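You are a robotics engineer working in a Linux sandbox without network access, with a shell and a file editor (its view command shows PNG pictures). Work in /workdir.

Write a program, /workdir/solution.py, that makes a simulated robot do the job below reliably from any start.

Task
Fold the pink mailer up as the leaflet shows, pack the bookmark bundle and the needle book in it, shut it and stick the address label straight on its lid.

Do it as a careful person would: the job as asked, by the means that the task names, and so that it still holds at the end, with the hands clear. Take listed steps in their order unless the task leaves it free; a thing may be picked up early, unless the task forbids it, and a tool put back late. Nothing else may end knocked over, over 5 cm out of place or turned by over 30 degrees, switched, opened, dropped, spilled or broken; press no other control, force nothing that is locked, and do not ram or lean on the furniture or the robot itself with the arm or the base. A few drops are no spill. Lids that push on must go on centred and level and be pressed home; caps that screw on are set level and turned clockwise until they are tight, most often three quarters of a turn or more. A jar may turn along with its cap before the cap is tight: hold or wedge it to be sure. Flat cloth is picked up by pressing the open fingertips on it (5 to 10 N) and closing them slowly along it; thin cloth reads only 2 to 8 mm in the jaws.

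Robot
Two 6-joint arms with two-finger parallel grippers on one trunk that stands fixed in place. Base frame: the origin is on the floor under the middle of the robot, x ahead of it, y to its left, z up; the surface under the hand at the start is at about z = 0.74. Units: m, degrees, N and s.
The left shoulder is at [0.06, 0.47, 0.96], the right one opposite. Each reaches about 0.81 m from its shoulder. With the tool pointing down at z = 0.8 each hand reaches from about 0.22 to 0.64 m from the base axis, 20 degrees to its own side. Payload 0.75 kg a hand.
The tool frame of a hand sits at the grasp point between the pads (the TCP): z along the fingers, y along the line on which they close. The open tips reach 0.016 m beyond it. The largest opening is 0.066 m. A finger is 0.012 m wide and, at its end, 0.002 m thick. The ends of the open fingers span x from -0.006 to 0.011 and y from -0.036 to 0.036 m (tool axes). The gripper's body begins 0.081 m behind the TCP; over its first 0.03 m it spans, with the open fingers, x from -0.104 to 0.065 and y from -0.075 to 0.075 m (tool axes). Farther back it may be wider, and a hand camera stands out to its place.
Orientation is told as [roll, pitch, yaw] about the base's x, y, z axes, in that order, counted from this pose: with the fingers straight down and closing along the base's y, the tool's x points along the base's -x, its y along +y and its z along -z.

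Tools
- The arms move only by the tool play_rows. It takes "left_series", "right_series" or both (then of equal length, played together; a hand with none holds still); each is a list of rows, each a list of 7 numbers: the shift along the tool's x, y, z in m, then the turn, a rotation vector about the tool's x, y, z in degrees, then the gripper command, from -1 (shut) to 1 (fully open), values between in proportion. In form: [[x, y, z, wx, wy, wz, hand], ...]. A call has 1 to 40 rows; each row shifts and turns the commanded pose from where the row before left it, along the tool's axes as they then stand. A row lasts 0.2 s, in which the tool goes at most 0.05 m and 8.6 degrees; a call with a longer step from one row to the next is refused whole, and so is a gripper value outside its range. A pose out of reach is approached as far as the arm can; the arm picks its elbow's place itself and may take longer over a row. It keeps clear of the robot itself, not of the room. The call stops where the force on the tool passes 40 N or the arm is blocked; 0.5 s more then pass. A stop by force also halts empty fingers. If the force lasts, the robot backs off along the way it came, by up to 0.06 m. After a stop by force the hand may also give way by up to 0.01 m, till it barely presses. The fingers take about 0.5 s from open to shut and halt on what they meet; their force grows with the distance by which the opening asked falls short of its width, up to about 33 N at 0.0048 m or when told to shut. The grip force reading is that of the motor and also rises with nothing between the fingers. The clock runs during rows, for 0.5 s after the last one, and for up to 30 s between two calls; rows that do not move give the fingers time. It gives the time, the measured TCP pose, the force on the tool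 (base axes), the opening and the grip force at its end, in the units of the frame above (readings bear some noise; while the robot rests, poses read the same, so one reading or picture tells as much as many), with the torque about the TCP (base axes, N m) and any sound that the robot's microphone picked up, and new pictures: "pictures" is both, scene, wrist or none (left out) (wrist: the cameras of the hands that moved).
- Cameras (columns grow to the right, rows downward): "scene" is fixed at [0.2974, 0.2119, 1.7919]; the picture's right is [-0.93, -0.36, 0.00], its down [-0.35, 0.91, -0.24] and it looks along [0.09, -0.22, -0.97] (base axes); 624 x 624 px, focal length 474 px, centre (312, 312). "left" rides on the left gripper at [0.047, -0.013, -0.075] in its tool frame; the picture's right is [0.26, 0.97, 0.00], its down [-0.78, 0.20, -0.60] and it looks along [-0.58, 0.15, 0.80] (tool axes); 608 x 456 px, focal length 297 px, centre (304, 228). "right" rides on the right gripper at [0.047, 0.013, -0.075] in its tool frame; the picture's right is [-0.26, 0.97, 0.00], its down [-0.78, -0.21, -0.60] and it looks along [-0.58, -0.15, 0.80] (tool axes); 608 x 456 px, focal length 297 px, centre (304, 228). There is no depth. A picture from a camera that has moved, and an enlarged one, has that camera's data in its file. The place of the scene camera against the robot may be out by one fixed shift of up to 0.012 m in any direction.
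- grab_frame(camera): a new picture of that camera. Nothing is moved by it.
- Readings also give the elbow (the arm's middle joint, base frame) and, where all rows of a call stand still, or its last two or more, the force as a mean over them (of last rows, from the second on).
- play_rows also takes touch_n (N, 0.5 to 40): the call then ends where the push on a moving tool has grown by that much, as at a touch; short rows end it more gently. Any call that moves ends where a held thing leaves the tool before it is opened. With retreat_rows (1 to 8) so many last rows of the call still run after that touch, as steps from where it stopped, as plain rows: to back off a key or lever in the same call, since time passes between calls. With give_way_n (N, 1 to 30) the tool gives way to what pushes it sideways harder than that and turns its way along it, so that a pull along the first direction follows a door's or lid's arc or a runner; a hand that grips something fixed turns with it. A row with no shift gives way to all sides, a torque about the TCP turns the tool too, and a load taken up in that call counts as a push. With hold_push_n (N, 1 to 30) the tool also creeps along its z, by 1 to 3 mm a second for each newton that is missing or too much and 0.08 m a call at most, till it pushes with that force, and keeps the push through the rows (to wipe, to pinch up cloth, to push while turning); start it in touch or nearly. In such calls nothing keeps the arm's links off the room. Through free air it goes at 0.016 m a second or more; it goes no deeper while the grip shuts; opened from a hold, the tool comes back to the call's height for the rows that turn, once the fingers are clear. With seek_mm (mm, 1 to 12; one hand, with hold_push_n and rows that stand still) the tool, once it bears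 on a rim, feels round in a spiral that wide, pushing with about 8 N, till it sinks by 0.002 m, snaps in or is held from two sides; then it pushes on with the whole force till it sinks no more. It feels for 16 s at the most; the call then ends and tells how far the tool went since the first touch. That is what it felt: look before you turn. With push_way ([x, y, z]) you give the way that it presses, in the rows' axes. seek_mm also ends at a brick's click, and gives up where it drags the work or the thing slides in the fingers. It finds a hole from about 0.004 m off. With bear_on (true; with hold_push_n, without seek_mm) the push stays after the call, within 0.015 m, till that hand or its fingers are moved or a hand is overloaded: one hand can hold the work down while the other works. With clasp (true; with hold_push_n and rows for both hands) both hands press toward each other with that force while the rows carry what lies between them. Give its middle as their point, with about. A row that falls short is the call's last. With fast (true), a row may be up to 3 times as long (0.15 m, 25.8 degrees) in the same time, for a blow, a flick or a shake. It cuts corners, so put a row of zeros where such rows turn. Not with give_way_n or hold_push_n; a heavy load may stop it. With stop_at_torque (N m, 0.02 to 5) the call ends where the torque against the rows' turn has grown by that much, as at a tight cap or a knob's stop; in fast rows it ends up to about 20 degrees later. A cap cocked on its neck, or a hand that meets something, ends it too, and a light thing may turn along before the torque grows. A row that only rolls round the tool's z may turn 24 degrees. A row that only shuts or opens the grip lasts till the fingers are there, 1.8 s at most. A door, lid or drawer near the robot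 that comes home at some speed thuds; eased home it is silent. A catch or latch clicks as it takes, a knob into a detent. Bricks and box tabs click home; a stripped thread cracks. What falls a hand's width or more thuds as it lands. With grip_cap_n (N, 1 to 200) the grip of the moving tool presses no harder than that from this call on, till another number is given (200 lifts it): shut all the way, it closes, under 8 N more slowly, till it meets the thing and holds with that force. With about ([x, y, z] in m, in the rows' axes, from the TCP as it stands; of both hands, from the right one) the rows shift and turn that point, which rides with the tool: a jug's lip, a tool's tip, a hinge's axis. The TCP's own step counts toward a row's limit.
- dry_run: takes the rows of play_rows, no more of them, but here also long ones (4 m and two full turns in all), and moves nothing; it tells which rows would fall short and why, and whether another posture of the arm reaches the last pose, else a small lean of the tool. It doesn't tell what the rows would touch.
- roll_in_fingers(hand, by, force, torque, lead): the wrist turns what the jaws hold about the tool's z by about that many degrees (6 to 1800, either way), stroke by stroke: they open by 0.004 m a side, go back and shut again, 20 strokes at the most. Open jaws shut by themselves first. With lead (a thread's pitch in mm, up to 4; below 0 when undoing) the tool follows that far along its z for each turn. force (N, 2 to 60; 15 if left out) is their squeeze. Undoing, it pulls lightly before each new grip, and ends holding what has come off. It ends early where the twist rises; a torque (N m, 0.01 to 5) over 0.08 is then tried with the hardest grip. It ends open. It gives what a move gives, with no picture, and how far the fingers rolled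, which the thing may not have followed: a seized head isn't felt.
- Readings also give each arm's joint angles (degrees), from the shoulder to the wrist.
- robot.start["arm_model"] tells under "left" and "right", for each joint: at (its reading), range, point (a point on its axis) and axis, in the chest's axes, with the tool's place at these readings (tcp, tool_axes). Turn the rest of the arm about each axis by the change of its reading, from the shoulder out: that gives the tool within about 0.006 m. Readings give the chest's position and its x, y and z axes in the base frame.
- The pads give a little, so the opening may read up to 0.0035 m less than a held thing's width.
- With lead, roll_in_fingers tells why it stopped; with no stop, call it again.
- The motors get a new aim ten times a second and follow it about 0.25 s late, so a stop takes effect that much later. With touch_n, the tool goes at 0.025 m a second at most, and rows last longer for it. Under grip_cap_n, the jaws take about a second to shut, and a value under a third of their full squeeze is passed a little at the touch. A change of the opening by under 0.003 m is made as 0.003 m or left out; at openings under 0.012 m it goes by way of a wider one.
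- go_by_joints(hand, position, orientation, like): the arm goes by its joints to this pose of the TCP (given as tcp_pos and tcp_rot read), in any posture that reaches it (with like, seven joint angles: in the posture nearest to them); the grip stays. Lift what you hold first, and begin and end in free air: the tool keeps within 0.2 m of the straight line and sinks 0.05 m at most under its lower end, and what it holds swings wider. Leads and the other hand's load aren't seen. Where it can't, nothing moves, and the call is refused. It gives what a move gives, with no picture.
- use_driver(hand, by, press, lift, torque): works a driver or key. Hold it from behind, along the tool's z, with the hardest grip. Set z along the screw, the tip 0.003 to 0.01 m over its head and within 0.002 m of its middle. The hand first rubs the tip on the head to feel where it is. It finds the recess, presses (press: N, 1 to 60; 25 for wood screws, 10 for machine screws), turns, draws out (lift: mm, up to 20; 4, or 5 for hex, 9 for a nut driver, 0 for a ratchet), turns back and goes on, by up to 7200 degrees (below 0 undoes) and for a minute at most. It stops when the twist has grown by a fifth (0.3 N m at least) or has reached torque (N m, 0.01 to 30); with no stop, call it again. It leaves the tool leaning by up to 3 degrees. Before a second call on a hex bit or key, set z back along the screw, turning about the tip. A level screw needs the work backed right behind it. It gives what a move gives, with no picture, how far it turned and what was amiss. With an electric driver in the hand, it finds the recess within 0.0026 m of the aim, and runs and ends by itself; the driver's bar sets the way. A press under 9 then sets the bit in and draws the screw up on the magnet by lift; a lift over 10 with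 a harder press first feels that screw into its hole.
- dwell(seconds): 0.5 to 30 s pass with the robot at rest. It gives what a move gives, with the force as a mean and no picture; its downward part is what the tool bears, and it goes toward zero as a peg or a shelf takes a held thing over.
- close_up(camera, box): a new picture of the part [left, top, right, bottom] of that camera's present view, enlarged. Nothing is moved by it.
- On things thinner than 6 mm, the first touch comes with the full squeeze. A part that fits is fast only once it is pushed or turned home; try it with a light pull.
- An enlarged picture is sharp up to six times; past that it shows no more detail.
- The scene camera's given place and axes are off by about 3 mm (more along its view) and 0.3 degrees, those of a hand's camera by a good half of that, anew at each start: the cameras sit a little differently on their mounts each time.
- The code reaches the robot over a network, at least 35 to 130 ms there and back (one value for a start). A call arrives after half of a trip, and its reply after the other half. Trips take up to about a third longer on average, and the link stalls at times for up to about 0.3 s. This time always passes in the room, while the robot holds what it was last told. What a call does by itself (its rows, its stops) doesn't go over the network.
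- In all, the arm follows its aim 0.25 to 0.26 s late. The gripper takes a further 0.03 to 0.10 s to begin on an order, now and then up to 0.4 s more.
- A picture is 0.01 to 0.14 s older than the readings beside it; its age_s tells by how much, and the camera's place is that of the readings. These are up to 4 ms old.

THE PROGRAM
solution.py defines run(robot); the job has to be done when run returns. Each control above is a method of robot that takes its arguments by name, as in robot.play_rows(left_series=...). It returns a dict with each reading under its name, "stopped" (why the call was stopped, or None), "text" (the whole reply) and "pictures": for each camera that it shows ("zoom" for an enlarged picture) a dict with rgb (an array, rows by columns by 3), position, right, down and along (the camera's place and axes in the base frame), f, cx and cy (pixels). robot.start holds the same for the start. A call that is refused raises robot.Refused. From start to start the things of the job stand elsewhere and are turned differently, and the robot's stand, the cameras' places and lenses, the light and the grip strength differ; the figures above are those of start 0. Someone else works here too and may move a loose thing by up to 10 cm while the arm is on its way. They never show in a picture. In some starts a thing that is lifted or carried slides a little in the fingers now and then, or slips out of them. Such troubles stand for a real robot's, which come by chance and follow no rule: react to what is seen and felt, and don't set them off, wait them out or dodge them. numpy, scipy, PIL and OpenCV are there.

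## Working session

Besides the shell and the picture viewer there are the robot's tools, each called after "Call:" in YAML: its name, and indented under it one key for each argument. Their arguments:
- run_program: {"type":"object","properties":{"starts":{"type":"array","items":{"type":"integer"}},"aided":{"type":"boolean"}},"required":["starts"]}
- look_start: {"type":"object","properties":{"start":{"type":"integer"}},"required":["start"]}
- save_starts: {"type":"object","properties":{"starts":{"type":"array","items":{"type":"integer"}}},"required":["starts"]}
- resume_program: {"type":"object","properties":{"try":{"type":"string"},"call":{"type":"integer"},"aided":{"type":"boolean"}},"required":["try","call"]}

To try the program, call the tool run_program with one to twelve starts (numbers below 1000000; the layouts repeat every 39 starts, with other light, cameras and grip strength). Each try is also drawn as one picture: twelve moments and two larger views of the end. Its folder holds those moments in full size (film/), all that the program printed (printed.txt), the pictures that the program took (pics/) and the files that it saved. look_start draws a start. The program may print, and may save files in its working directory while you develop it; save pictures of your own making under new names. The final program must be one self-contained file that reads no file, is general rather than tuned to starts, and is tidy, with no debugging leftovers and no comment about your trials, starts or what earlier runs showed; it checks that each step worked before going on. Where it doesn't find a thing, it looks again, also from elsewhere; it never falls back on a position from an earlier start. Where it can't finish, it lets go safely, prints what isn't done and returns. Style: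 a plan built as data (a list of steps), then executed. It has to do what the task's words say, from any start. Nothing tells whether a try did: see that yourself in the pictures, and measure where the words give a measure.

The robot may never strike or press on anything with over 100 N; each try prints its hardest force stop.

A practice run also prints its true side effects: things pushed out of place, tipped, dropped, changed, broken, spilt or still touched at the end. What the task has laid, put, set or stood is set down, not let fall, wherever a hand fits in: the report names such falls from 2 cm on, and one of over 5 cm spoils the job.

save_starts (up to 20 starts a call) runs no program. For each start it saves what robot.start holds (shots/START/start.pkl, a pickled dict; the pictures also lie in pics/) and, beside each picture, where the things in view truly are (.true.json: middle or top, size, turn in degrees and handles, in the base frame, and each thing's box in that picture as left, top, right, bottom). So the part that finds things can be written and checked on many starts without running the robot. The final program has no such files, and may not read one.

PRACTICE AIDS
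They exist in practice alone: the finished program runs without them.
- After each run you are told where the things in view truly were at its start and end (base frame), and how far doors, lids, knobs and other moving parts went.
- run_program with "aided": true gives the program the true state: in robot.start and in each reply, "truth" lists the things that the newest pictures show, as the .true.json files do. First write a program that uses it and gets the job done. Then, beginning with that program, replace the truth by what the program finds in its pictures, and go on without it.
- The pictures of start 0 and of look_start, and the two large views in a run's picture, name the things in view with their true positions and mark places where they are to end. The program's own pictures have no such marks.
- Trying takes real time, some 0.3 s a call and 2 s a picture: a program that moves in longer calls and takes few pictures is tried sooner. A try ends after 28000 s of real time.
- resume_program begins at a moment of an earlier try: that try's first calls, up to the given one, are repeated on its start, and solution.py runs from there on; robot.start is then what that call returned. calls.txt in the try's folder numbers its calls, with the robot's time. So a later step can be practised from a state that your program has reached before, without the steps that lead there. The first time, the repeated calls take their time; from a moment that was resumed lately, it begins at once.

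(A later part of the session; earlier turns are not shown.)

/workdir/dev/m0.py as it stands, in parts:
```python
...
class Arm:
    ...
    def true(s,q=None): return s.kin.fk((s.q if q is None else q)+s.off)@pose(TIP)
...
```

```bash
cd /workdir; cat dev/s3.py dev/s4.py; echo -----; cat dev/e35.py; echo -----; cat dev/e36.py
```

```text
def lid_pose(M,sg,folds,X,Z,w,s=50,phi=35):
    """both pads lie along the lid, the front one's tip at X, s from the hinge and Z before the card"""
    return posed(M@folded('lid',folds),sg,np.array([X,110.5+s,Z-w]),-cd(phi)*EX-sd(phi)*EY,EZ,EY-.3*EX,-w/2)
def wing_pose(M,sg,folds,angle,r=20,phi=55):
    n='LR'[sg>0]+' wing'
    return posed(M@folded(n,{**folds,n:angle}),sg,np.array([79.5+r,160,THICK/2]),-sd(phi)*EX-cd(phi)*EY,EZ,EY)
def turn_wing(rig,h):
    sg=SIDE[h]; n='LR'[h=='right']+' wing'; a=rig.arm[h]; f=dict(rig.folds); P=lambda t:wing_pose(rig.M,sg,f,t); rig.tag=n+' turn'
    T=P(f[n]); _,bend=ease(rig,h,[back(T,55),T,P(50),P(100)]); travel(rig,h,back(T,55),bend,50,[T]); rig.held={h:2.8}
    rig.move(**{h:[Grip(0,5)]},free=False)
    for t in(40,70,90,108):
        rig.folds[n]=t; rig.move(**{h:[P(t)]},turn=20,free=False); t>80 and print(t,angles(rig,n,'lid'),err(rig,h),round(a.opening,1))
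    rig.call('dwell',seconds=3); rig.folds[n]=54; rig.move(**{h:[P(80),P(56)]},free=False); rig.held={}
    rig.move(**{h:[Grip(30),back(P(56),55)]},free=False); print(angles(rig,n,'lid'))
WING=[(140,28,40,0),(106,28,40,0),(94,36,48,3),(79,38,48,7),(65,35,41,8),(55,28,30,5),(48,18,17,0),(45,11,9,0)]
def fold_wing(rig,h):
    sg=SIDE[h]; n='LR'[h=='right']+' wing'; a=rig.arm[h]; f=dict(rig.folds); P=lambda k:lid_pose(rig.M,sg,f,*k[:3]); rig.tag=n
    _,bend=ease(rig,h,[P(k) for k in WING]); travel(rig,h,P(WING[0]),bend,40); rig.settle(h)
    for k,t in zip(WING[1:],(54,70,90,110,130,150,162)):
        rig.folds[n]=t; rig.move(**{h:[To(P(k),-sg*k[3]*rig.M[:3,0],k[2])]},speed=30,free=False); t>60 and print(k,angles(rig,n,'lid'),err(rig,h),round(a.opening,1))
    rig.call('dwell',seconds=10)
    rig.folds[n]=88; rig.move(**{h:[To(P((56,36,40)),None,40),To(P((70,48,54)),None,54),To(P((84,54,62)),None,62),P((102,54,62)),P((140,46,62))]},speed=40,free=False); print(angles(rig,n,'lid'))
def tuck_pose(M,sg,folds,angle,X=52,r=24,phi=25):
    return posed(M@folded('tuck',dict(folds,tuck=angle)),sg,np.array([X,209.9+r,THICK/2]),-cd(phi)*EX-sd(phi)*EY,EZ,EY)
def fold_tuck(rig,h):
    sg=SIDE[h]; a=rig.arm[h]; f=dict(rig.folds); P=lambda t:tuck_pose(rig.M,sg,f,t); rig.tag='tuck'
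    T=P(f['tuck']); _,bend=ease(rig,h,[back(T,55),T,P(75),P(115)]); travel(rig,h,back(T,55),bend,50,[T]); rig.held={h:2.8}
    rig.move(**{h:[Grip(0,5)]},free=False); print(angles(rig,'tuck','lid'),err(rig,h),a.opening)
    for t in(30,60,90,105,120):
        rig.folds['tuck']=t; rig.move(**{h:[P(t)]},turn=20,free=False); print(t,angles(rig,'tuck','lid'),err(rig,h),round(a.opening,1))
    rig.call('dwell',seconds=10); rig.folds['tuck']=65; rig.move(**{h:[P(90),P(68)]},free=False); rig.held={}
    rig.move(**{h:[Grip(30),back(P(68),60)]},free=False); print(angles(rig,'tuck','lid'))
def let_go(rig,h):
    a=rig.arm[h]; rig.move(**{h:[Push(0,0,0),Grip(28)]},free=False); rig.held={}; rig.move(**{h:[back(a.goal(),62)]},free=False)
def take_side(rig,h,down=22):
    travel(rig,h,back(side_grip(rig.M,SIDE[h]),62),1,30); hold_side(rig,h,down)
ITEMS={'bookmark bundle':(132,46,16),'needle book':(76,52,16)}
def item_truth(rig,name):
    if FAKE: t=rig.robot.start['truth']
    else:
        for cam in('scene','left'):
            rig.call('grab_frame',camera=cam); t=rig.truth
            if any(x['name']==name for x in t): break
    x={x['name']:x for x in t}[name]; return pose(np.array(x['centre'])*1000)@Rz(x['yaw'])
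def pack(rig,h,name,floor):
    a=rig.arm[h]; size=ITEMS[name]; I=item_truth(rig,name); M=rig.M; rig.tag='pick'
    take=lambda s:I@hand((0,0,-4),-EZ,EY,s*EX)
    put=lambda s:M@shift(0,2,floor+8+5)@Rx(6)@hand((0,0,-4),-EZ,EY,s*EX)
    _,s,bend=choose(rig,h,(1,-1),lambda s:[up(take(s),90),take(s)],40); T=take(s)
    travel(rig,h,up(T,50),bend,66,[up(T,22)]); rig.settle(h); rig.move(**{h:[T]},speed=30); rig.held={h:size[1]}
    rig.move(**{h:[Grip(0,6)]},free=False,opt=dict(grip_cap_n=25)); print(round(a.opening,1),(inv(T)@a.tip())[:3,3].round(1))
    rig.move(**{h:[up(T,95)]},speed=80); print(round(a.opening,1))
    _,s,_=choose(rig,h,(-1,1),lambda s:[a.goal(),shift(0,60,85)@put(s),put(s)],40); P=put(s); rig.tag='put'
    via=lambda *d:M@shift(*d)@inv(M)@P; rig.move(**{h:[Swing(via(-165,-45,78-floor)),via(-40,-40,74-floor),via(0,-16,70-floor)]},speed=80); rig.settle(h)
    rig.move(**{h:[via(0,-5,25),P]},speed=40,free=False); print(s,err(rig,h),at(inv(M),item_truth(rig,name)[:3,3]).round(1))
    rig.held={}; rig.move(**{h:[Grip(size[1]+5,4),via(0,-4,20),via(0,-22,75-floor)]},speed=40,free=False,opt=dict(grip_cap_n=200)); print(at(inv(M),item_truth(rig,name)[:3,3]).round(1),true_M(rig))
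def on_lid(lid,tuck,name,d,X=2): return at(folded(name,dict(back=90,lid=lid,tuck=tuck)),(X,209.9+d,0))
def tip_pose(M,sg,p,slope,off,tilt=25):
    R=Rx(slope)[:3,:3]; return posed(M,sg,p+5.8*sd(tilt)*R[:,2],R@lean(tilt,0),R@EY,-EX,off)
def straddle(M,sg,lid,tuck,slope=None,w=None):
    """one fingertip lies on the tuck flap, the other on the lid"""
    K=on_lid(lid,tuck,'tuck',38); d=on_lid(lid,tuck,'lid',-34)-K
    if slope is None: slope,w=atan2d(d[2],d[1]),np.linalg.norm(d)
    return To(tip_pose(M,sg,K,slope,-w/2),(0,0,-np.interp(lid,[0,50,70],[5,8,12])),w)
def shut(rig,h):
    sg=SIDE[h]; a=rig.arm[h]; M=rig.M; l0,t0=rig.folds['lid'],rig.folds['tuck']; P=lambda *k:straddle(M,sg,*k); rig.tag='shut'
    A=lambda:angles(rig,'lid','tuck'); T=P(l0,t0,0,58).T
    _,bend=ease(rig,h,[T,P(25,90).T,P(60,114).T]); travel(rig,h,M@shift(0,15,25)@inv(M)@T,bend,58,[T]); rig.settle(h)
    for k in((l0+3,t0+12,0,58),(-15,t0+22,0,58),(0,90,-6,58),(12,90,-12,58),(25,91),(35,95),(45,102),(52,109),(57,113),(63,113),(69,112)):
        rig.folds.update(lid=k[0],tuck=k[1]); rig.move(**{h:[P(*k)]},speed=30,turn=20,free=False); k[0]>10 and print(k,A(),err(rig,h),round(a.opening,1),round(a.width,1))
    Q=lambda l,w,slope:tip_pose(M,sg,on_lid(l,0,'lid',-31),slope,w/2)
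    mark(rig,'tucked')
    for l,w,tip,F in((74,50,30,14),(80,56,18,17),(86,58,8,20),(91,58,3,24)):
        rig.folds.update(lid=l,tuck=180-l); r=rig.move(**{h:[To(Q(l,w,tip),-F*(M@Rx((l-90)*.5))[:3,2],w)]},speed=25,free=False,hold=1); print(l,A(),err(rig,h),heard(r))
        if err(rig,h)[2]>10: break
    r=rig.move(**{h:[Push(0,0,0),up(a.goal(),50)]},free=False); print(angles(rig),heard(r))
def label_truth(rig):
    if FAKE: return {x['name']:x for x in rig.robot.start['truth']}['address label']
    for cam in('scene','left','right'):
        rig.call('grab_frame',camera=cam); t={x['name']:x for x in rig.truth}
        if 'address label' in t: return t['address label']
def label_state(rig,F):
    t=label_truth(rig)
    return t and (at(inv(F),np.array(t['centre'])*1000).round().astype(int),round(wrap(t['yaw']-atan2d(F[1,0],F[0,0]))),t.get('tilt'),t.get('foot_top_z'))
def corner_grip(c,swing,flip):
    R=Rz(swing)[:3,:3]; return hand((c,-22,0),R@EY,EZ,R@EX*flip)
def tilted(p,y=-11.5): return shift(0,y,0)@Rx(-p)@shift(0,-y,0)
SPOT=shift(20,2,60)
def lifting(L,G,p,t,w,dz=0):
    """the lower pad, sloping by p, carries the label's free edge, bent up by t"""
    T=L@shift(0,23.5*(cd(p)-cd(t)),23.5*(sd(t)-sd(p))+dz)@tilted(p)@shift(0,0,w/2)@G
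    return To(T,None,w)
def dab(F,x,y): return stand(F,-1,(-x,y,0),44,15,90)
-----
def run(robot):
    rig,_=resume(robot,'062_start24/shut'); rig.held={}; h='right'; a=rig.arm[h]; rig.things.pop('feeder')
    L=shift(429,-276,815.3)@Rz(-107); G=corner_grip(30,-20,-1); p=55; F=L
    def S(n,pic=False):
        s=label_state(rig,F); print(n,*s,round(a.opening,1),at(inv(F),a.tip()[:3,3]).round(),(F[:3,:3].T@a.force()).round(),heard(rig.last) or ''); pic and snap(rig,F,n,(0,0,10),80); return s
    T=lifting(L,G,p,0,50,-7).T
    travel(rig,h,up(back(T,35),10),1,50,[back(T,25)]); rig.settle(h); rig.move(right=[T],speed=30); S('in'); rig.held={h:1}
    rig.move(right=[lifting(L,G,p,t*p,w) for t,w in((0,50),(.25,40),(.5,28),(.75,16),(1,6))],speed=20,free=False); S('arc')
    rig.move(right=[lifting(L,G,p,p,0),Grip(0,4)],free=False); S('pinch'); T=a.goal()
    rig.move(right=[up(T,20)],speed=30,free=False); S('peel'); rig.move(right=[up(T,85)],free=False); S('up')
    F=rig.M@SPOT; p=40; to=lambda z,y:F@shift(0,0,z)@tilted(p,y)@G
    rig.move(right=[Swing(to(45,35)),to(20,35)]); rig.settle(h); S('over'); mark(rig,'over')
    rig.move(right=[to(0,35),to(0,-11.5)],speed=20,free=False,hold=2); S('down',1); rig.held={}; T=to(0,-11.5); T=T@shift(0,6*np.sign(T[2,1]),0)
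    press(rig,'left',dab(F,-8,7),15,1); S('held'); mark(rig,'held')
    rig.move(right=[To(T,None,12),Grip(12,2)],speed=20,free=False); S('open')
    for d in(6,12,20,35): rig.move(right=[F@shift(0,-d,0)@inv(F)@T],speed=20,free=False,hold=2); S('out%d'%d,d>10)
    mark(rig,'laid')
-----
def run(robot):
    rig,_=resume(robot,'070_start24/laid'); rig.held={}; a=rig.arm['left']; F=rig.M@SPOT@shift(-2,-3,0)
    rig.move(right=[back(rig.arm['right'].goal(),40)]); park(rig,'right')
    D=lambda x,y:stand(F,-1,(-x,y,0),28,5,90)
    rig.move(left=[Push(0,0,0),up(a.goal(),15),up(D(0,0),15)],free=False)
    for x,y in((0,0),(30,0),(30,23),(0,23),(-30,23),(-30,0),(-30,-23),(0,-23),(30,-23)):
        rig.move(left=[up(D(x,y),12),D(x,y),Push(0,0,-9),Grip(0,2)],speed=50,free=False); e=at(inv(F),a.tip()[:3,3]).round(1); f=a.force().round()
        rig.move(left=[Push(0,0,0),up(D(x,y),12)],speed=50,free=False); print(x,y,e,f,*label_state(rig,F),heard(rig.last) or '')
    rig.move(left=[up(a.goal(),40)]); park(rig,'left'); snap(rig,F,'done',(0,0,0),80); mark(rig,'done')
```

```bash
cd /workdir; cat dev/d1.py dev/v1.py; echo ------; cat dev/fake.py; echo -----; cat dev/geo.py; cat mk.sh fk.sh last.sh
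```

```text
# ---------------------------------------------------------------- dev helpers
NAMES={'front':'front wall','back':'back wall','lid':'lid','tuck':'tuck flap'}
for s_,n_ in(('R','right'),('L','left')):
    for a_,b_ in(('front ear','front ear'),('back ear','back ear'),('outer','outer wall'),('top','wall top'),('inner','inner wall'),('wing','lid wing')): NAMES[s_+' '+a_]=n_+' '+b_
def mailer_truth(tr):
    m={x['name']:x for x in tr}['pink mailer']; return shift(m['centre'][0]*1000,m['centre'][1]*1000,TABLE)@Rz(m['yaw'])
def calibrate(rig,M):
    if FAKE: return M
    views=[]
    for (X,Y,Z,tilt,yaw,pit) in [(130,20,120,10,0,0),(110,-30,110,35,10,25),(120,60,130,25,70,10),(140,0,100,20,-35,20)]:
        r=rig.move(**{h:[Swing(pose(at(M,(-sg*X,Y,Z)),(Rx(-sg*tilt)@Ry(pit)@Rz(-sg*yaw))[:3,:3]@DOWN))] for h,sg in zip(HANDS,(1,-1))},hold=3,opt=dict(pictures='wrist'))
        for h in HANDS:
            c=r['pictures'][h]; T,w,cov=fit_flat(c,cam_pose(c),M)
            if w>.4: views.append((h,rig.arm[h].q.copy(),inv(read_pose(r,h))@cam_pose(c),T,cov))
            else: print('bad view',h,w)
    def err(x,v):
        h,q,C,T,cov=v; y=x[:12] if h=='left' else x[12:24]
        D=inv(fk(h,q+y[:6])@C@twist(y[6:]))@M@shift(x[24],x[25],0)@Rz(x[26])@inv(M)@T
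        return np.r_[D[:3,3],logR(D[:3,:3])]
    W=[np.linalg.cholesky(np.linalg.inv(v[4]+np.diag([.5]*3+[.09]*3)**2)).T for v in views]
    sig=np.r_[np.tile([.4,.4,.5,1,1,4,1.5,1.5,1.5,.17,.17,.17],2),.5,.5,.35]
    x=least_squares(lambda x:np.r_[np.concatenate([w@err(x,v) for w,v in zip(W,views)]),x/sig],np.zeros(27),x_scale=sig).x
    for h,y in zip(HANDS,(x[:12],x[12:24])): rig.arm[h].off=y[:6]; rig.arm[h].mount=twist(y[6:])
    return M@shift(x[24],x[25],0)@Rz(x[26])
def snap(rig,M,name,c=(0,20,30),w=150):
    if FAKE: return
    cam=rig.scene; p=at(M,c); T=cam_pose(cam); u=project(cam,T,p); k=w*cam['f']/at(inv(T),p)[2]
    r=rig.call('close_up',camera='scene',box=[int(np.clip(v,0,624)) for v in (u[0]-k,u[1]-k,u[0]+k,u[1]+k)])
    cv2.imwrite(f's{rig.n:03d}_{name}.png',r['pictures']['zoom']['rgb'][...,::-1])
def angles(rig,*names):
    if FAKE: return ''
    t={}
    for cam in('scene','left','right'):
        rig.call('grab_frame',camera=cam); t.update({x['name']:x for x in rig.truth})
        if names and all('pink mailer '+NAMES[n] in t for n in names): break
    rig.true={n:t['pink mailer '+v]['now'] for n,v in NAMES.items() if 'pink mailer '+v in t}; m=t.get('pink mailer',{})
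    if m: rig.trueM=mailer_truth([m])
    ab=lambda n:''.join(w[0] for w in n.split()).upper() if ' ' in n else n
    return ' '.join(f"{ab(n)}={v:.0f}" for n,v in rig.true.items() if (n in names if names else abs(v)>1.5))+(f" @{(np.array(m['centre'])*1000).round().astype(int)}{m['yaw']:.0f}" if m else '')
def mark(rig,name,**k):
    pickle.dump(dict(rig={n:v for n,v in rig.__dict__.items() if n not in('robot','arm','last')},arm={h:a.__dict__ for h,a in rig.arm.items()},**k),open(('tmp/' if FAKE else '')+name+'.pkl','wb')); FAKE or print('mark',name,rig.n)
def resume(robot,path):
    d=pickle.load(open('/workdir/runs/'+path+'.pkl','rb'))
    rig=Rig.__new__(Rig); rig.__dict__.update(d['rig']); rig.robot=robot; rig.last=robot.start; rig.arm={}
    for h in HANDS: a=rig.arm[h]=Arm.__new__(Arm); a.__dict__.update(d['arm'][h])
    if FAKE:
        robot.rig=rig; robot.folds=dict(rig.folds); robot.M=rig.M; robot.play_rows(left_series=0,right_series=0)
    return rig,d
def true_M(rig):
    if not FAKE:
        angles(rig,'back'); D=inv(rig.M)@rig.trueM; return D[:2,3].round(),round(atan2d(D[1,0],D[0,0]))
def things_from(truth):
    o={}
    for t in truth:
        c=np.array(t.get('centre',t.get('top',[0,0,0])))*1000; T=shift(c[0],c[1],TABLE)@Rz(t.get('yaw',0))
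        if t['name']=='address label': o['feeder']=(T@shift(0,36,38),np.array([60,71,38]))
        if t['name']=='white order tray': o['tray']=(T@shift(0,0,10),np.array([85,115,11]))
    return o
def heard(r): return [l[:120] for l in r['text'].split('\n') if l and not re.match(r'(time_s|left|right|chest)',l)]
def peek(rig,cam,p,w,name):
    if FAKE: return
    c=rig.call('grab_frame',camera=cam)['pictures'][cam]; T=cam_pose(c)
    if cam!='scene': a=rig.arm[cam]; T=fk(cam,a.q+a.off)@inv(fk(cam,a.q))@T@a.mount
    u=project(c,T,p); k=w*c['f']/at(inv(T),p)[2]; H,W=c['rgb'].shape[:2]
    box=[int(np.clip(v,0,m)) for v,m in zip((u[0]-k,u[1]-k,u[0]+k,u[1]+k),(W,H,W,H))]
    if box[2]-box[0]<10 or box[3]-box[1]<10: return cv2.imwrite(f's{rig.n:03d}_{name}.png',c['rgb'][...,::-1])
    r=rig.call('close_up',camera=cam,box=box); cv2.imwrite(f's{rig.n:03d}_{name}.png',r['pictures']['zoom']['rgb'][...,::-1])
# ---------------------------------------------------------------- the mailer
TABLE=740; THICK=2.8
def mirrored(half): return half+[(-x,y) for x,y in half[::-1]]
EAR=[(87.4,54.5),(130.5,54.5),(134.6,58.8),(134.6,92.3),(109.5,106.7),(87.4,108.2)]
# name: parent, point on the crease, way from the crease into the panel, outline
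PANELS={'base':(None,None,None,mirrored([(90.8,-51.5),(90.8,51.5)])),
 'front':('base',(0,-51.5),(0,-1),mirrored([(0.01,-99.3),(5.5,-100.8),(9.5,-104.8),(11,-110.3),(88,-110.3),(88,-51.5)])),
 'back':('base',(0,51.5),(0,1),mirrored([(88,51.5),(88,110.5)])),
 'lid':('back',(0,110.5),(0,1),mirrored([(80,110.5),(80,209.9)])),
 'tuck':('lid',(0,209.9),(0,1),mirrored([(74.8,209.9),(74.8,241),(73,248.8),(68.2,255.8),(61.2,260.3),(53,262)]))}
for side,sg in(('R',1),('L',-1)):
    for name,parent,x,poly in[('front ear','front',87.4,[(x,-y) for x,y in EAR[::-1]]),('back ear','back',87.4,EAR),
      ('outer','base',90.8,[(90.8,-53),(149.8,-53),(149.8,53),(90.8,53)]),('top',side+' outer',149.8,[(149.8,-48.7),(156.6,-48.7),(156.6,48.7),(149.8,48.7)]),
      ('inner',side+' top',156.6,[(156.6,-48.4),(213.3,-45.6),(213.3,-10),(216.2,-8),(216.2,8),(213.3,10),(213.3,45.6),(156.6,48.4)]),
      ('wing','lid',79.5,[(79.5,112),(86.5,113.7),(94.7,117),(102.7,122.2),(112.7,131.6),(120.6,141.6),(129.1,155),(129.1,185.5),(79.5,203)])]:
        PANELS[side+' '+name]=(parent,(sg*x,0),(sg,0),[(sg*a,b) for a,b in poly][::sg])
def folded(name,folds):
    """takes points of the flat blank to where they are with these crease angles"""
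    parent,p,d,_=PANELS[name]
    if parent is None: return np.eye(4)
    C=shift(*p,THICK/2)
    return folded(parent,folds)@C@pose(R=rv(folds.get(name,0)*np.array([d[1],-d[0],0])))@inv(C)
HALF=[(0,-99.3),(5.5,-100.8),(9.5,-104.8),(11,-110.3),(88,-110.3),(88,-108.2),(109.5,-106.7),(134.6,-92.3),(134.6,-58.8),(130.5,-54.5),(130.5,-53),(150.3,-53),(150.3,-48.7),(213.3,-45.6),(213.3,-10),(216.2,-8),(216.2,8),(213.3,10),(213.3,45.6),(150.3,48.7),(150.3,53),(130.5,53),(130.5,54.5),(134.6,58.8),(134.6,92.3),(109.5,106.7),(88,108.2),(88,110.8),(86.5,113.7),(94.7,117),(102.7,122.2),(112.7,131.6),(120.6,141.6),(129.1,155),(129.1,185.5),(80,203),(80,210),(74.8,210),(74.8,241),(73,248.8),(68.2,255.8),(61.2,260.3),(53,262)]
OUT=np.array(mirrored(HALF)[:-1]); SLOT=np.array([(82,-10.7),(82,10.7),(86.3,10.7),(86.3,-10.7)])
def cam_pose(c): return pose(np.array(c['position'])*1000,ortho(np.c_[c['right'],c['down'],c['along']]))
def project(c,T,P):
    d=(P-T[:3,3])@T[:3,:3]; return d[...,:2]/np.maximum(d[...,2:],1)*c['f']+[c['cx']-.5,c['cy']-.5]
def samples(poly,step=1):
    P=[];D=[]; poly=np.array(poly,float)
    for a,b in zip(poly,np.roll(poly,-1,0)):
        l=np.linalg.norm(b-a); n=max(1,int(l/step)); t=(np.arange(n)+.5)/n
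        P.append(a+np.outer(t,b-a)); D.append(np.tile((b-a)/l,(n,1)))
    return np.vstack(P),np.vstack(D)
def edge_points(rgb):
    im=cv2.GaussianBlur(rgb.astype('f4'),(0,0),1.0); F=im[...,0]-im[...,1]; S=im.sum(2)+30; H=F/S
    gx=cv2.Sobel(F,cv2.CV_32F,1,0)/8; gy=cv2.Sobel(F,cv2.CV_32F,0,1)/8; g=np.hypot(gx,gy)
    v,u=np.nonzero(g>6); n=-np.c_[gx[v,u],gy[v,u]]/g[v,u][:,None]; p=np.c_[u,v].astype(float)
    get=lambda I,q: map_coordinates(I,[q[:,1],q[:,0]],order=1,mode='nearest')
    a,b,c=get(g,p-n),g[v,u],get(g,p+n); k=(b>=a)&(b>c)
    p=p+n*(0.5*(a-c)/np.minimum(a-2*b+c,-1e-6))[:,None]
    k&=(get(H,p-3*n)>0.04)&(get(H,p+3.5*n)<-0.04)&(get(S,p-3*n)>250)
    return p[k],n[k]
def fit_flat(c,T0,M):
    p,n=edge_points(c['rgb'])
    P,D=map(np.vstack,zip(*[samples(x) for x in (OUT,SLOT,(SLOT*[-1,1])[::-1])]))
    P=at(M,np.c_[P,0*P[:,0]+2.6]); D=np.c_[D,0*D[:,0]]@M[:3,:3].T
    x=np.zeros(6); mk=lambda x:T0@twist(x)
    for s in [25,25,20,15,10,8,6,4,3,2,1.5,1,1,.7,.7,.7]:
        T=mk(x); u=project(c,T,P); t=project(c,T,P+.1*D)-u; t/=np.linalg.norm(t,axis=1)[:,None]+1e-12; N=np.c_[-t[:,1],t[:,0]]
        W=3*s+4
        d,j=cKDTree(np.c_[u,N*W]).query(np.c_[p,n*W])
        res=lambda x:((project(c,mk(x),P[j])-p)*N[j]).sum(1)
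        r=res(x); w=1/(1+(r/s)**2)**2*(d<4*s+3)
        J=np.stack([(res(x+1e-3*e)-r)/1e-3 for e in np.eye(6)],1)
        pr=np.diag(1/np.array([10]*3+[4]*3)**2)*(5*s)**2
        x=x-np.linalg.solve(J.T@(w[:,None]*J)+pr,J.T@(w*r)+pr@x)
    return mk(x),w.mean(),np.linalg.inv(J.T@(w[:,None]*J)+1e-6*np.eye(6))
------
"""offline stand-in: python3 dev/fake.py START [-v] (runs solution.py; checks reach, joints, clearances)"""
import sys,json,glob,pickle,numpy as np
G={}; exec(open('solution.py').read(),G); exec(open('dev/geo.py').read(),G); globals().update({k:v for k,v in G.items() if k[0]!='_'})
def truth_of(n):
    t={}
    for f in glob.glob(f'shots/{n%39}/pics/*.true.json'):
        d=json.load(open(f)); t.update({x['name']:x for x in (d if isinstance(d,list) else d['things'])})
    return list(t.values())
class Fake:
    def __init__(s,n,verbose=True):
        s.start=pickle.load(open(f'shots/{n%39}/start.pkl','rb')); s.start['truth']=truth_of(n); s.things=things_of(s.start['truth'])
        s.r=dict(s.start); s.rows=0; s.folds={}; s.M=None; s.verbose=verbose; s.log=[]
    def watch(s,rig,steps):
        s.rig=rig; o=[]; worst={}; new=dict(getattr(rig,'folds',{})); M=getattr(rig,'M',None); n=len(next(iter(steps.values())))
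        for i in sorted(set(list(range(0,n,2))+[n-1])):
            t=(i+1)/n; st={h:((steps[h][i][0],steps[h][i][1]) if h in steps else (rig.arm[h].qd,rig.arm[h].width)) for h in HANDS}
            st={h:(q+rig.arm[h].off,w if w>0 or not hasattr(rig,'held') else rig.held.get(h,0)) for h,(q,w) in st.items()}
            f={k:s.folds.get(k,0)*(1-t)+v*t for k,v in new.items()}
            for k,d in clearances(st,between(s.M,M,t) if s.M is not None else M,f,s.things).items(): worst[k]=min(worst.get(k,99),d)
        s.folds=new; s.M=M; s.rows+=n
        for h,p in steps.items():
            Q=np.array([x[0] for x in p]); m=np.abs(Q[:,4]).min(); o.append(h[0]+(f' SING{m:.0f}' if m<12 else '')+(str(Q[-1].round().astype(int)) if '-q' in sys.argv else ''))
        lim=lambda k:-4.6 if 'tip' in k[0] and not k[1].startswith('r.') else -1.9 if 'fing' in k[0] and not k[1].startswith('r.') else 15 if k[1]=='robot' or k[1].startswith('r.') else 5
        bad={k:d for k,d in worst.items() if d<lim(k)}; tag=getattr(rig,'tag','') or 'line%d'%next(f.lineno for f in __import__('inspect').stack() if f.function not in('watch','play','move','settle','together'))
        s.log.append((tag,bad))
        if s.verbose and (bad or '-v' in sys.argv or 'SING' in ''.join(o)): print('  ',tag,n,*o,*[f'{a}/{b}:{d:.0f}' for (a,b),d in bad.items()])
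    def play_rows(s,**k):
        for h in HANDS:
            if h+'_series' in k:
                a=s.rig.arm[h]; T=fk(h,a.qd); sg=-1 if h=='left' else 1
                s.r[h+'_tcp_pos']=T[:3,3]/1000; s.r[h+'_tcp_rot']=Rotation.from_matrix(T[:3,:3]@DOWN).as_euler('xyz',degrees=True)
                s.r[h+'_joint angles']=np.insert(a.qd*[sg,1,1,sg,1,sg],2,0); s.r[h+'_opening']=max(a.width,getattr(s.rig,'held',{}).get(h,0))/1000
        return dict(s.r,text='',stopped=None)
    def dwell(s,**k): return dict(s.r,text='',stopped=None)
G['FAKE']=True
if __name__=='__main__':
    G['print']=(lambda *a,**k:print(*a) if len(a)>1 and isinstance(a[1],str) and a[1] in HANDS else None) if '-p' in sys.argv else lambda *a,**k:print(*a) if isinstance(a[0],str) and a[0]=='tight way' else None
    f=Fake(int(sys.argv[1])); G['run'](f); print('rows',f.rows)
-----
def box_pts(x,y,z,step=8):
    g=[np.linspace(a,b,max(2,int(abs(b-a)/step)+1)) for a,b in (x,y,z)]; P=np.array(np.meshgrid(*g)).reshape(3,-1).T
    return P[np.any([(P[:,i]==g[i][0])|(P[:,i]==g[i][-1]) for i in range(3)],0)]
def cyl_pts(r,z0,z1,step=12):
    a=np.arange(0,360,30); return np.array([(r*cd(t),r*sd(t),z) for z in np.arange(z0,z1+1,step) for t in a])
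def finger_pts():
    P=[]
    for d in np.r_[0:20:2,20:89:4]:
        y0=np.interp(d,[0,25,75,88],[0,1,6,6]); y1=np.interp(d,[0,53,70,88],[2.2,24,26,26]); x0=np.interp(d,[0,75,88],[-5.8,-32,-32]); x1=np.interp(d,[0,55,70,88],[5.8,16,26,26])
        P.append(box_pts((x0,x1),(y0,y1),(-d,-d),3 if d<20 else 6) if d==0 else np.array([(x,y,-d) for x in np.linspace(x0,x1,5) for y in (y0,y1)]+[(x,y,-d) for x in (x0,x1) for y in np.linspace(y0,y1,4)[1:-1]]))
    return np.vstack(P)
FP=finger_pts()
BODYD={'rail':box_pts((-32,20),(-77,77),(-117,-88)),'cam':box_pts((20,62),(-30,30),(-108,-83)),'D405':np.vstack([box_pts((-122,-60),(-27,27),(-155,-110)),box_pts((-60,-30),(-20,20),(-135,-110))]),'wrist':cyl_pts(33,-235,-117)-[2.5,0,0]}
def hand_pts(h,q,w):
    L=links(h,q); T=L[5]@TIP; w=max(w,0)/2; o={}
    for n,s in(('-',-1),('+',1)):
        P=(FP+[0,w,0])*[1,s,1]; k=P[:,2]>-11; o['tip'+n]=at(T,P[k]); o['fing'+n]=at(T,P[~k])
    for n,P in BODYD.items(): o[n]=at(T,P)
    o['fore']=at(L[3],cyl_pts(30,-300,10,20))
    return o
def poly_sd(poly,P):
    poly=np.array(poly,float); a=poly; b=np.roll(poly,-1,0); e=b-a; w=P[:,None]-a
    t=np.clip((w*e).sum(2)/(e*e).sum(1),0,1); d=np.linalg.norm(w-t[...,None]*e,axis=2).min(1)
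    c=((a[:,1]>P[:,None,1])!=(b[:,1]>P[:,None,1]))&(w[...,0]<e[:,0]*w[...,1]/np.where(e[:,1]==0,1e-9,e[:,1]))
    return np.where(c.sum(1)%2==1,-d,d)
def panel_dist(name,T,P):
    Q=at(inv(T),P); z=np.abs(Q[:,2]-THICK/2)-THICK/2; k=z<20
    if not k.any(): return 20
    d=poly_sd(PANELS[name][3],Q[k,:2]); z=z[k]; out=np.where((d>0)|(z>0),np.hypot(np.maximum(d,0),np.maximum(z,0)),np.maximum(d,z)).min()
    s=Q[k,2][(d<0)&(z<12)]-THICK/2
    if len(s) and s.min()<0<s.max(): out=min(out,max(d[z<5].min() if (z<5).any() else -3,-min(-s.min(),s.max())-1.4))
    return out
def box_dist(T,half,P):
    d=np.abs(at(inv(T),P))-half; return (np.linalg.norm(np.maximum(d,0),axis=1)+np.minimum(d.max(1),0)).min()
def clearances(state,M,folds,things={},hands=HANDS):
    """state: hand -> (q,width). returns {(what,what):distance}"""
    pts={h:hand_pts(h,*state[h]) for h in state}; o={}
    Ts={n:M@folded(n,folds) for n in PANELS} if M is not None else {}
    for h in hands:
        for n,P in pts[h].items():
            key=h[0]+'.'+n; o[key,'table']=P[:,2].min()-TABLE
            o[key,'robot']=box_dist(shift(-140,0,825),np.array([300,700,35]),P)
            for t,(T,half) in things.items(): o[key,t]=box_dist(T,half,P)
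            for p,T in Ts.items(): o[key,p]=panel_dist(p,T,P)
    if len(state)==2:
        names=list(pts['right']); B=np.vstack(list(pts['right'].values())); lab=np.repeat(range(len(names)),[len(p) for p in pts['right'].values()]); tree=cKDTree(B)
        for n,P in pts['left'].items():
            d,j=tree.query(P); o['l.'+n,'r.'+names[lab[j[d.argmin()]]]]=d.min()-5
    return o
def things_of(truth):
    o={}
    for t in truth:
        c=np.array(t.get('centre',t.get('top',[0,0,0])))*1000; T=shift(c[0],c[1],TABLE)@Rz(t.get('yaw',0))
        if t['name']=='address label': o['feeder']=(T@shift(0,36,38),np.array([60,71,38]))
        if t['name']=='white order tray': o['tray']=(T@shift(0,0,10),np.array([85,115,11]))
    return o
cat dev/k1.py dev/m1.py dev/v1.py dev/d1.py dev/s1.py dev/t1.py dev/s2.py dev/s3.py dev/s4.py "$@" > solution.py
python3 dev/fake.py "$@" 2>&1 | sed -E 's/ [lr]\.(fing|tip)[+-]\/[LR] (front ear|back ear|inner|top|outer):-?[0-9]+//g' | grep -E '/|SING|rows|Error|Reach|tight|\['
cd /workdir/runs; cd $(ls -d [0-9]* | tail -1); pwd
```

```bash
cd /workdir; ls start0/pics; ls shots/3 shots/3/pics; python3 - <<'E'
import json,pickle
d=json.load(open('shots/3/pics/000_scene.true.json'))
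print(json.dumps(d)[:2500])
s=pickle.load(open('shots/3/start.pkl','rb'))
print(s.keys()); print({k:(v if k!='rgb' else v.shape) for k,v in s['pictures']['scene'].items()})
E
ls runs | tail -5; ls runs/071_start24 runs/071_start24/pics | head -30; du -sh runs; df -h /workdir | tail -1
```

```text
000_left.json
000_left.png
000_right.json
000_right.png
000_scene.json
000_scene.png
shots/3:
pics
start.pkl

shots/3/pics:
000_left.json
000_left.png
000_left.true.json
000_right.json
000_right.png
000_right.true.json
000_scene.json
000_scene.png
000_scene.true.json
{"time_s": 0.0, "things": [{"name": "pink mailer", "centre": [0.345, -0.04, 0.741], "size": [0.181, 0.103, 0.003], "yaw": -106.0, "tilt": 0, "foot_top_z": [0.74, 0.743], "box": [256, 317, 351, 367]}, {"name": "bookmark bundle", "centre": [0.514, 0.212, 0.753], "size": [0.132, 0.046, 0.016], "yaw": 163.0, "tilt": 0, "foot_top_z": [0.745, 0.761], "box": [177, 238, 221, 291]}, {"name": "pink mailer inside", "top": [0.349, -0.041, 0.743], "size": [0.137, 0.076], "yaw": -106.0}, {"name": "needle book", "centre": [0.548, 0.311, 0.753], "size": [0.076, 0.052, 0.016], "yaw": 157.0, "tilt": 0, "foot_top_z": [0.745, 0.761], "box": [138, 228, 177, 269]}, {"name": "address label", "centre": [0.432, -0.42, 0.815], "size": [0.09, 0.07, 0.0], "yaw": -82.0, "tilt": 0, "foot_top_z": [0.815, 0.816], "box": [468, 309, 515, 345]}, {"name": "pink mailer left front ear", "centre": [0.299, 0.087, 0.741], "handles": [[0.308, 0.103, 0.741]], "moves": "turns", "axis": [0.96, -0.28, 0.0], "pivot": [0.291, 0.066, 0.741], "now": -0.0, "shut_open": [90.0, 0.0], "box": [247, 361, 257, 385]}, {"name": "pink mailer right front ear", "centre": [0.239, -0.124, 0.741], "handles": [[0.238, -0.141, 0.741]], "moves": "turns", "axis": [-0.96, 0.28, 0.0],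 "pivot": [0.243, -0.102, 0.741], "now": -0.0, "shut_open": [90.0, 0.0], "box": [323, 408, 345, 420]}, {"name": "pink mailer left outer wall", "centre": [0.379, 0.076, 0.741], "moves": "turns", "axis": [0.96, -0.28, 0.0], "pivot": [0.371, 0.047, 0.741], "now": -0.0, "shut_open": [90.0, 0.0], "box": [233, 307, 274, 360]}, {"name": "pink mailer front wall", "centre": [0.268, -0.018, 0.741], "moves": "turns", "axis": [0.28, 0.96, 0.0], "pivot": [0.296, -0.026, 0.741], "now": 0.0, "shut_open": [90.0, 0.0], "box": [247, 361, 325, 414]}, {"name": "pink mailer right outer wall", "centre": [0.312, -0.156, 0.741], "moves": "turns", "axis": [-0.96, 0.28, 0.0], "pivot": [0.32, -0.128, 0.741], "now": -0.0, "shut_open": [90.0, 0.0], "box": [347, 348, 377, 365]}, {"name": "pink mailer left wall top", "centre": [0.388, 0.107, 0.741], "moves": "turns", "axis": [0.96, -0.28, 0.0], "pivot": [0.387, 0.104, 0.741], "now": -0.0, "shut_open": [90.0, 0.0], "box": [230, 308, 249, 348]}, {"name": "pink mailer left inner wall", "centre": [0.397, 0.138, 0.741], "handles": [[0.403, 0.158, 0.741]], "moves": "turns", "axis": [0.96, -0.28, 0.0], "pivot": [0.389, 0.11, 0.741], "now": -0.0, "shut_open": [90.0, 0.0], "box": [206, 300, 247, 347]}, {"name": "pink mailer right wall 
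dict_keys(['stopped', 'text', 'time_s', 'left_tcp_pos', 'left_tcp_rot', 'left_contact_force', 'left_ft_torque', 'left_opening', 'left_gripper_force', 'left_joint angles', 'left_elbow', 'right_tcp_pos', 'right_tcp_rot', 'right_contact_force', 'right_ft_torque', 'right_opening', 'right_gripper_force', 'right_joint angles', 'right_elbow', 'chest position', 'chest axes', 'pictures', 'arm_model'])
{'position': array([ 0.2505, -0.0624,  1.7846]), 'right': array([ 0.0982, -0.9952,  0.    ]), 'down': array([-0.9795, -0.0966, -0.1767]), 'along': array([ 0.1759,  0.0173, -0.9843]), 'f': 478.0, 'cx': 312.0, 'cy': 312.0, 'age_s': 0.067, 'rgb': (624, 624, 3)}
067_start24
068_start24
069_start24
070_start24
071_start24
runs/071_start24:
calls.txt
done.pkl
film
film.png
pics
printed.txt
s589_done.png
solution.py

runs/071_start24/pics:
618_zoom.json
618_zoom.png
625_scene.json
625_scene.png
628_scene.json
628_scene.png
631_scene.json
631_scene.png
634_scene.json
634_scene.png
637_scene.json
637_scene.png
640_scene.json
640_scene.png
643_scene.json
643_scene.png
646_scene.json
646_scene.png
649_scene.json
1.3G	runs
/dev/vda        252G  2.9G   79G   4% /
```

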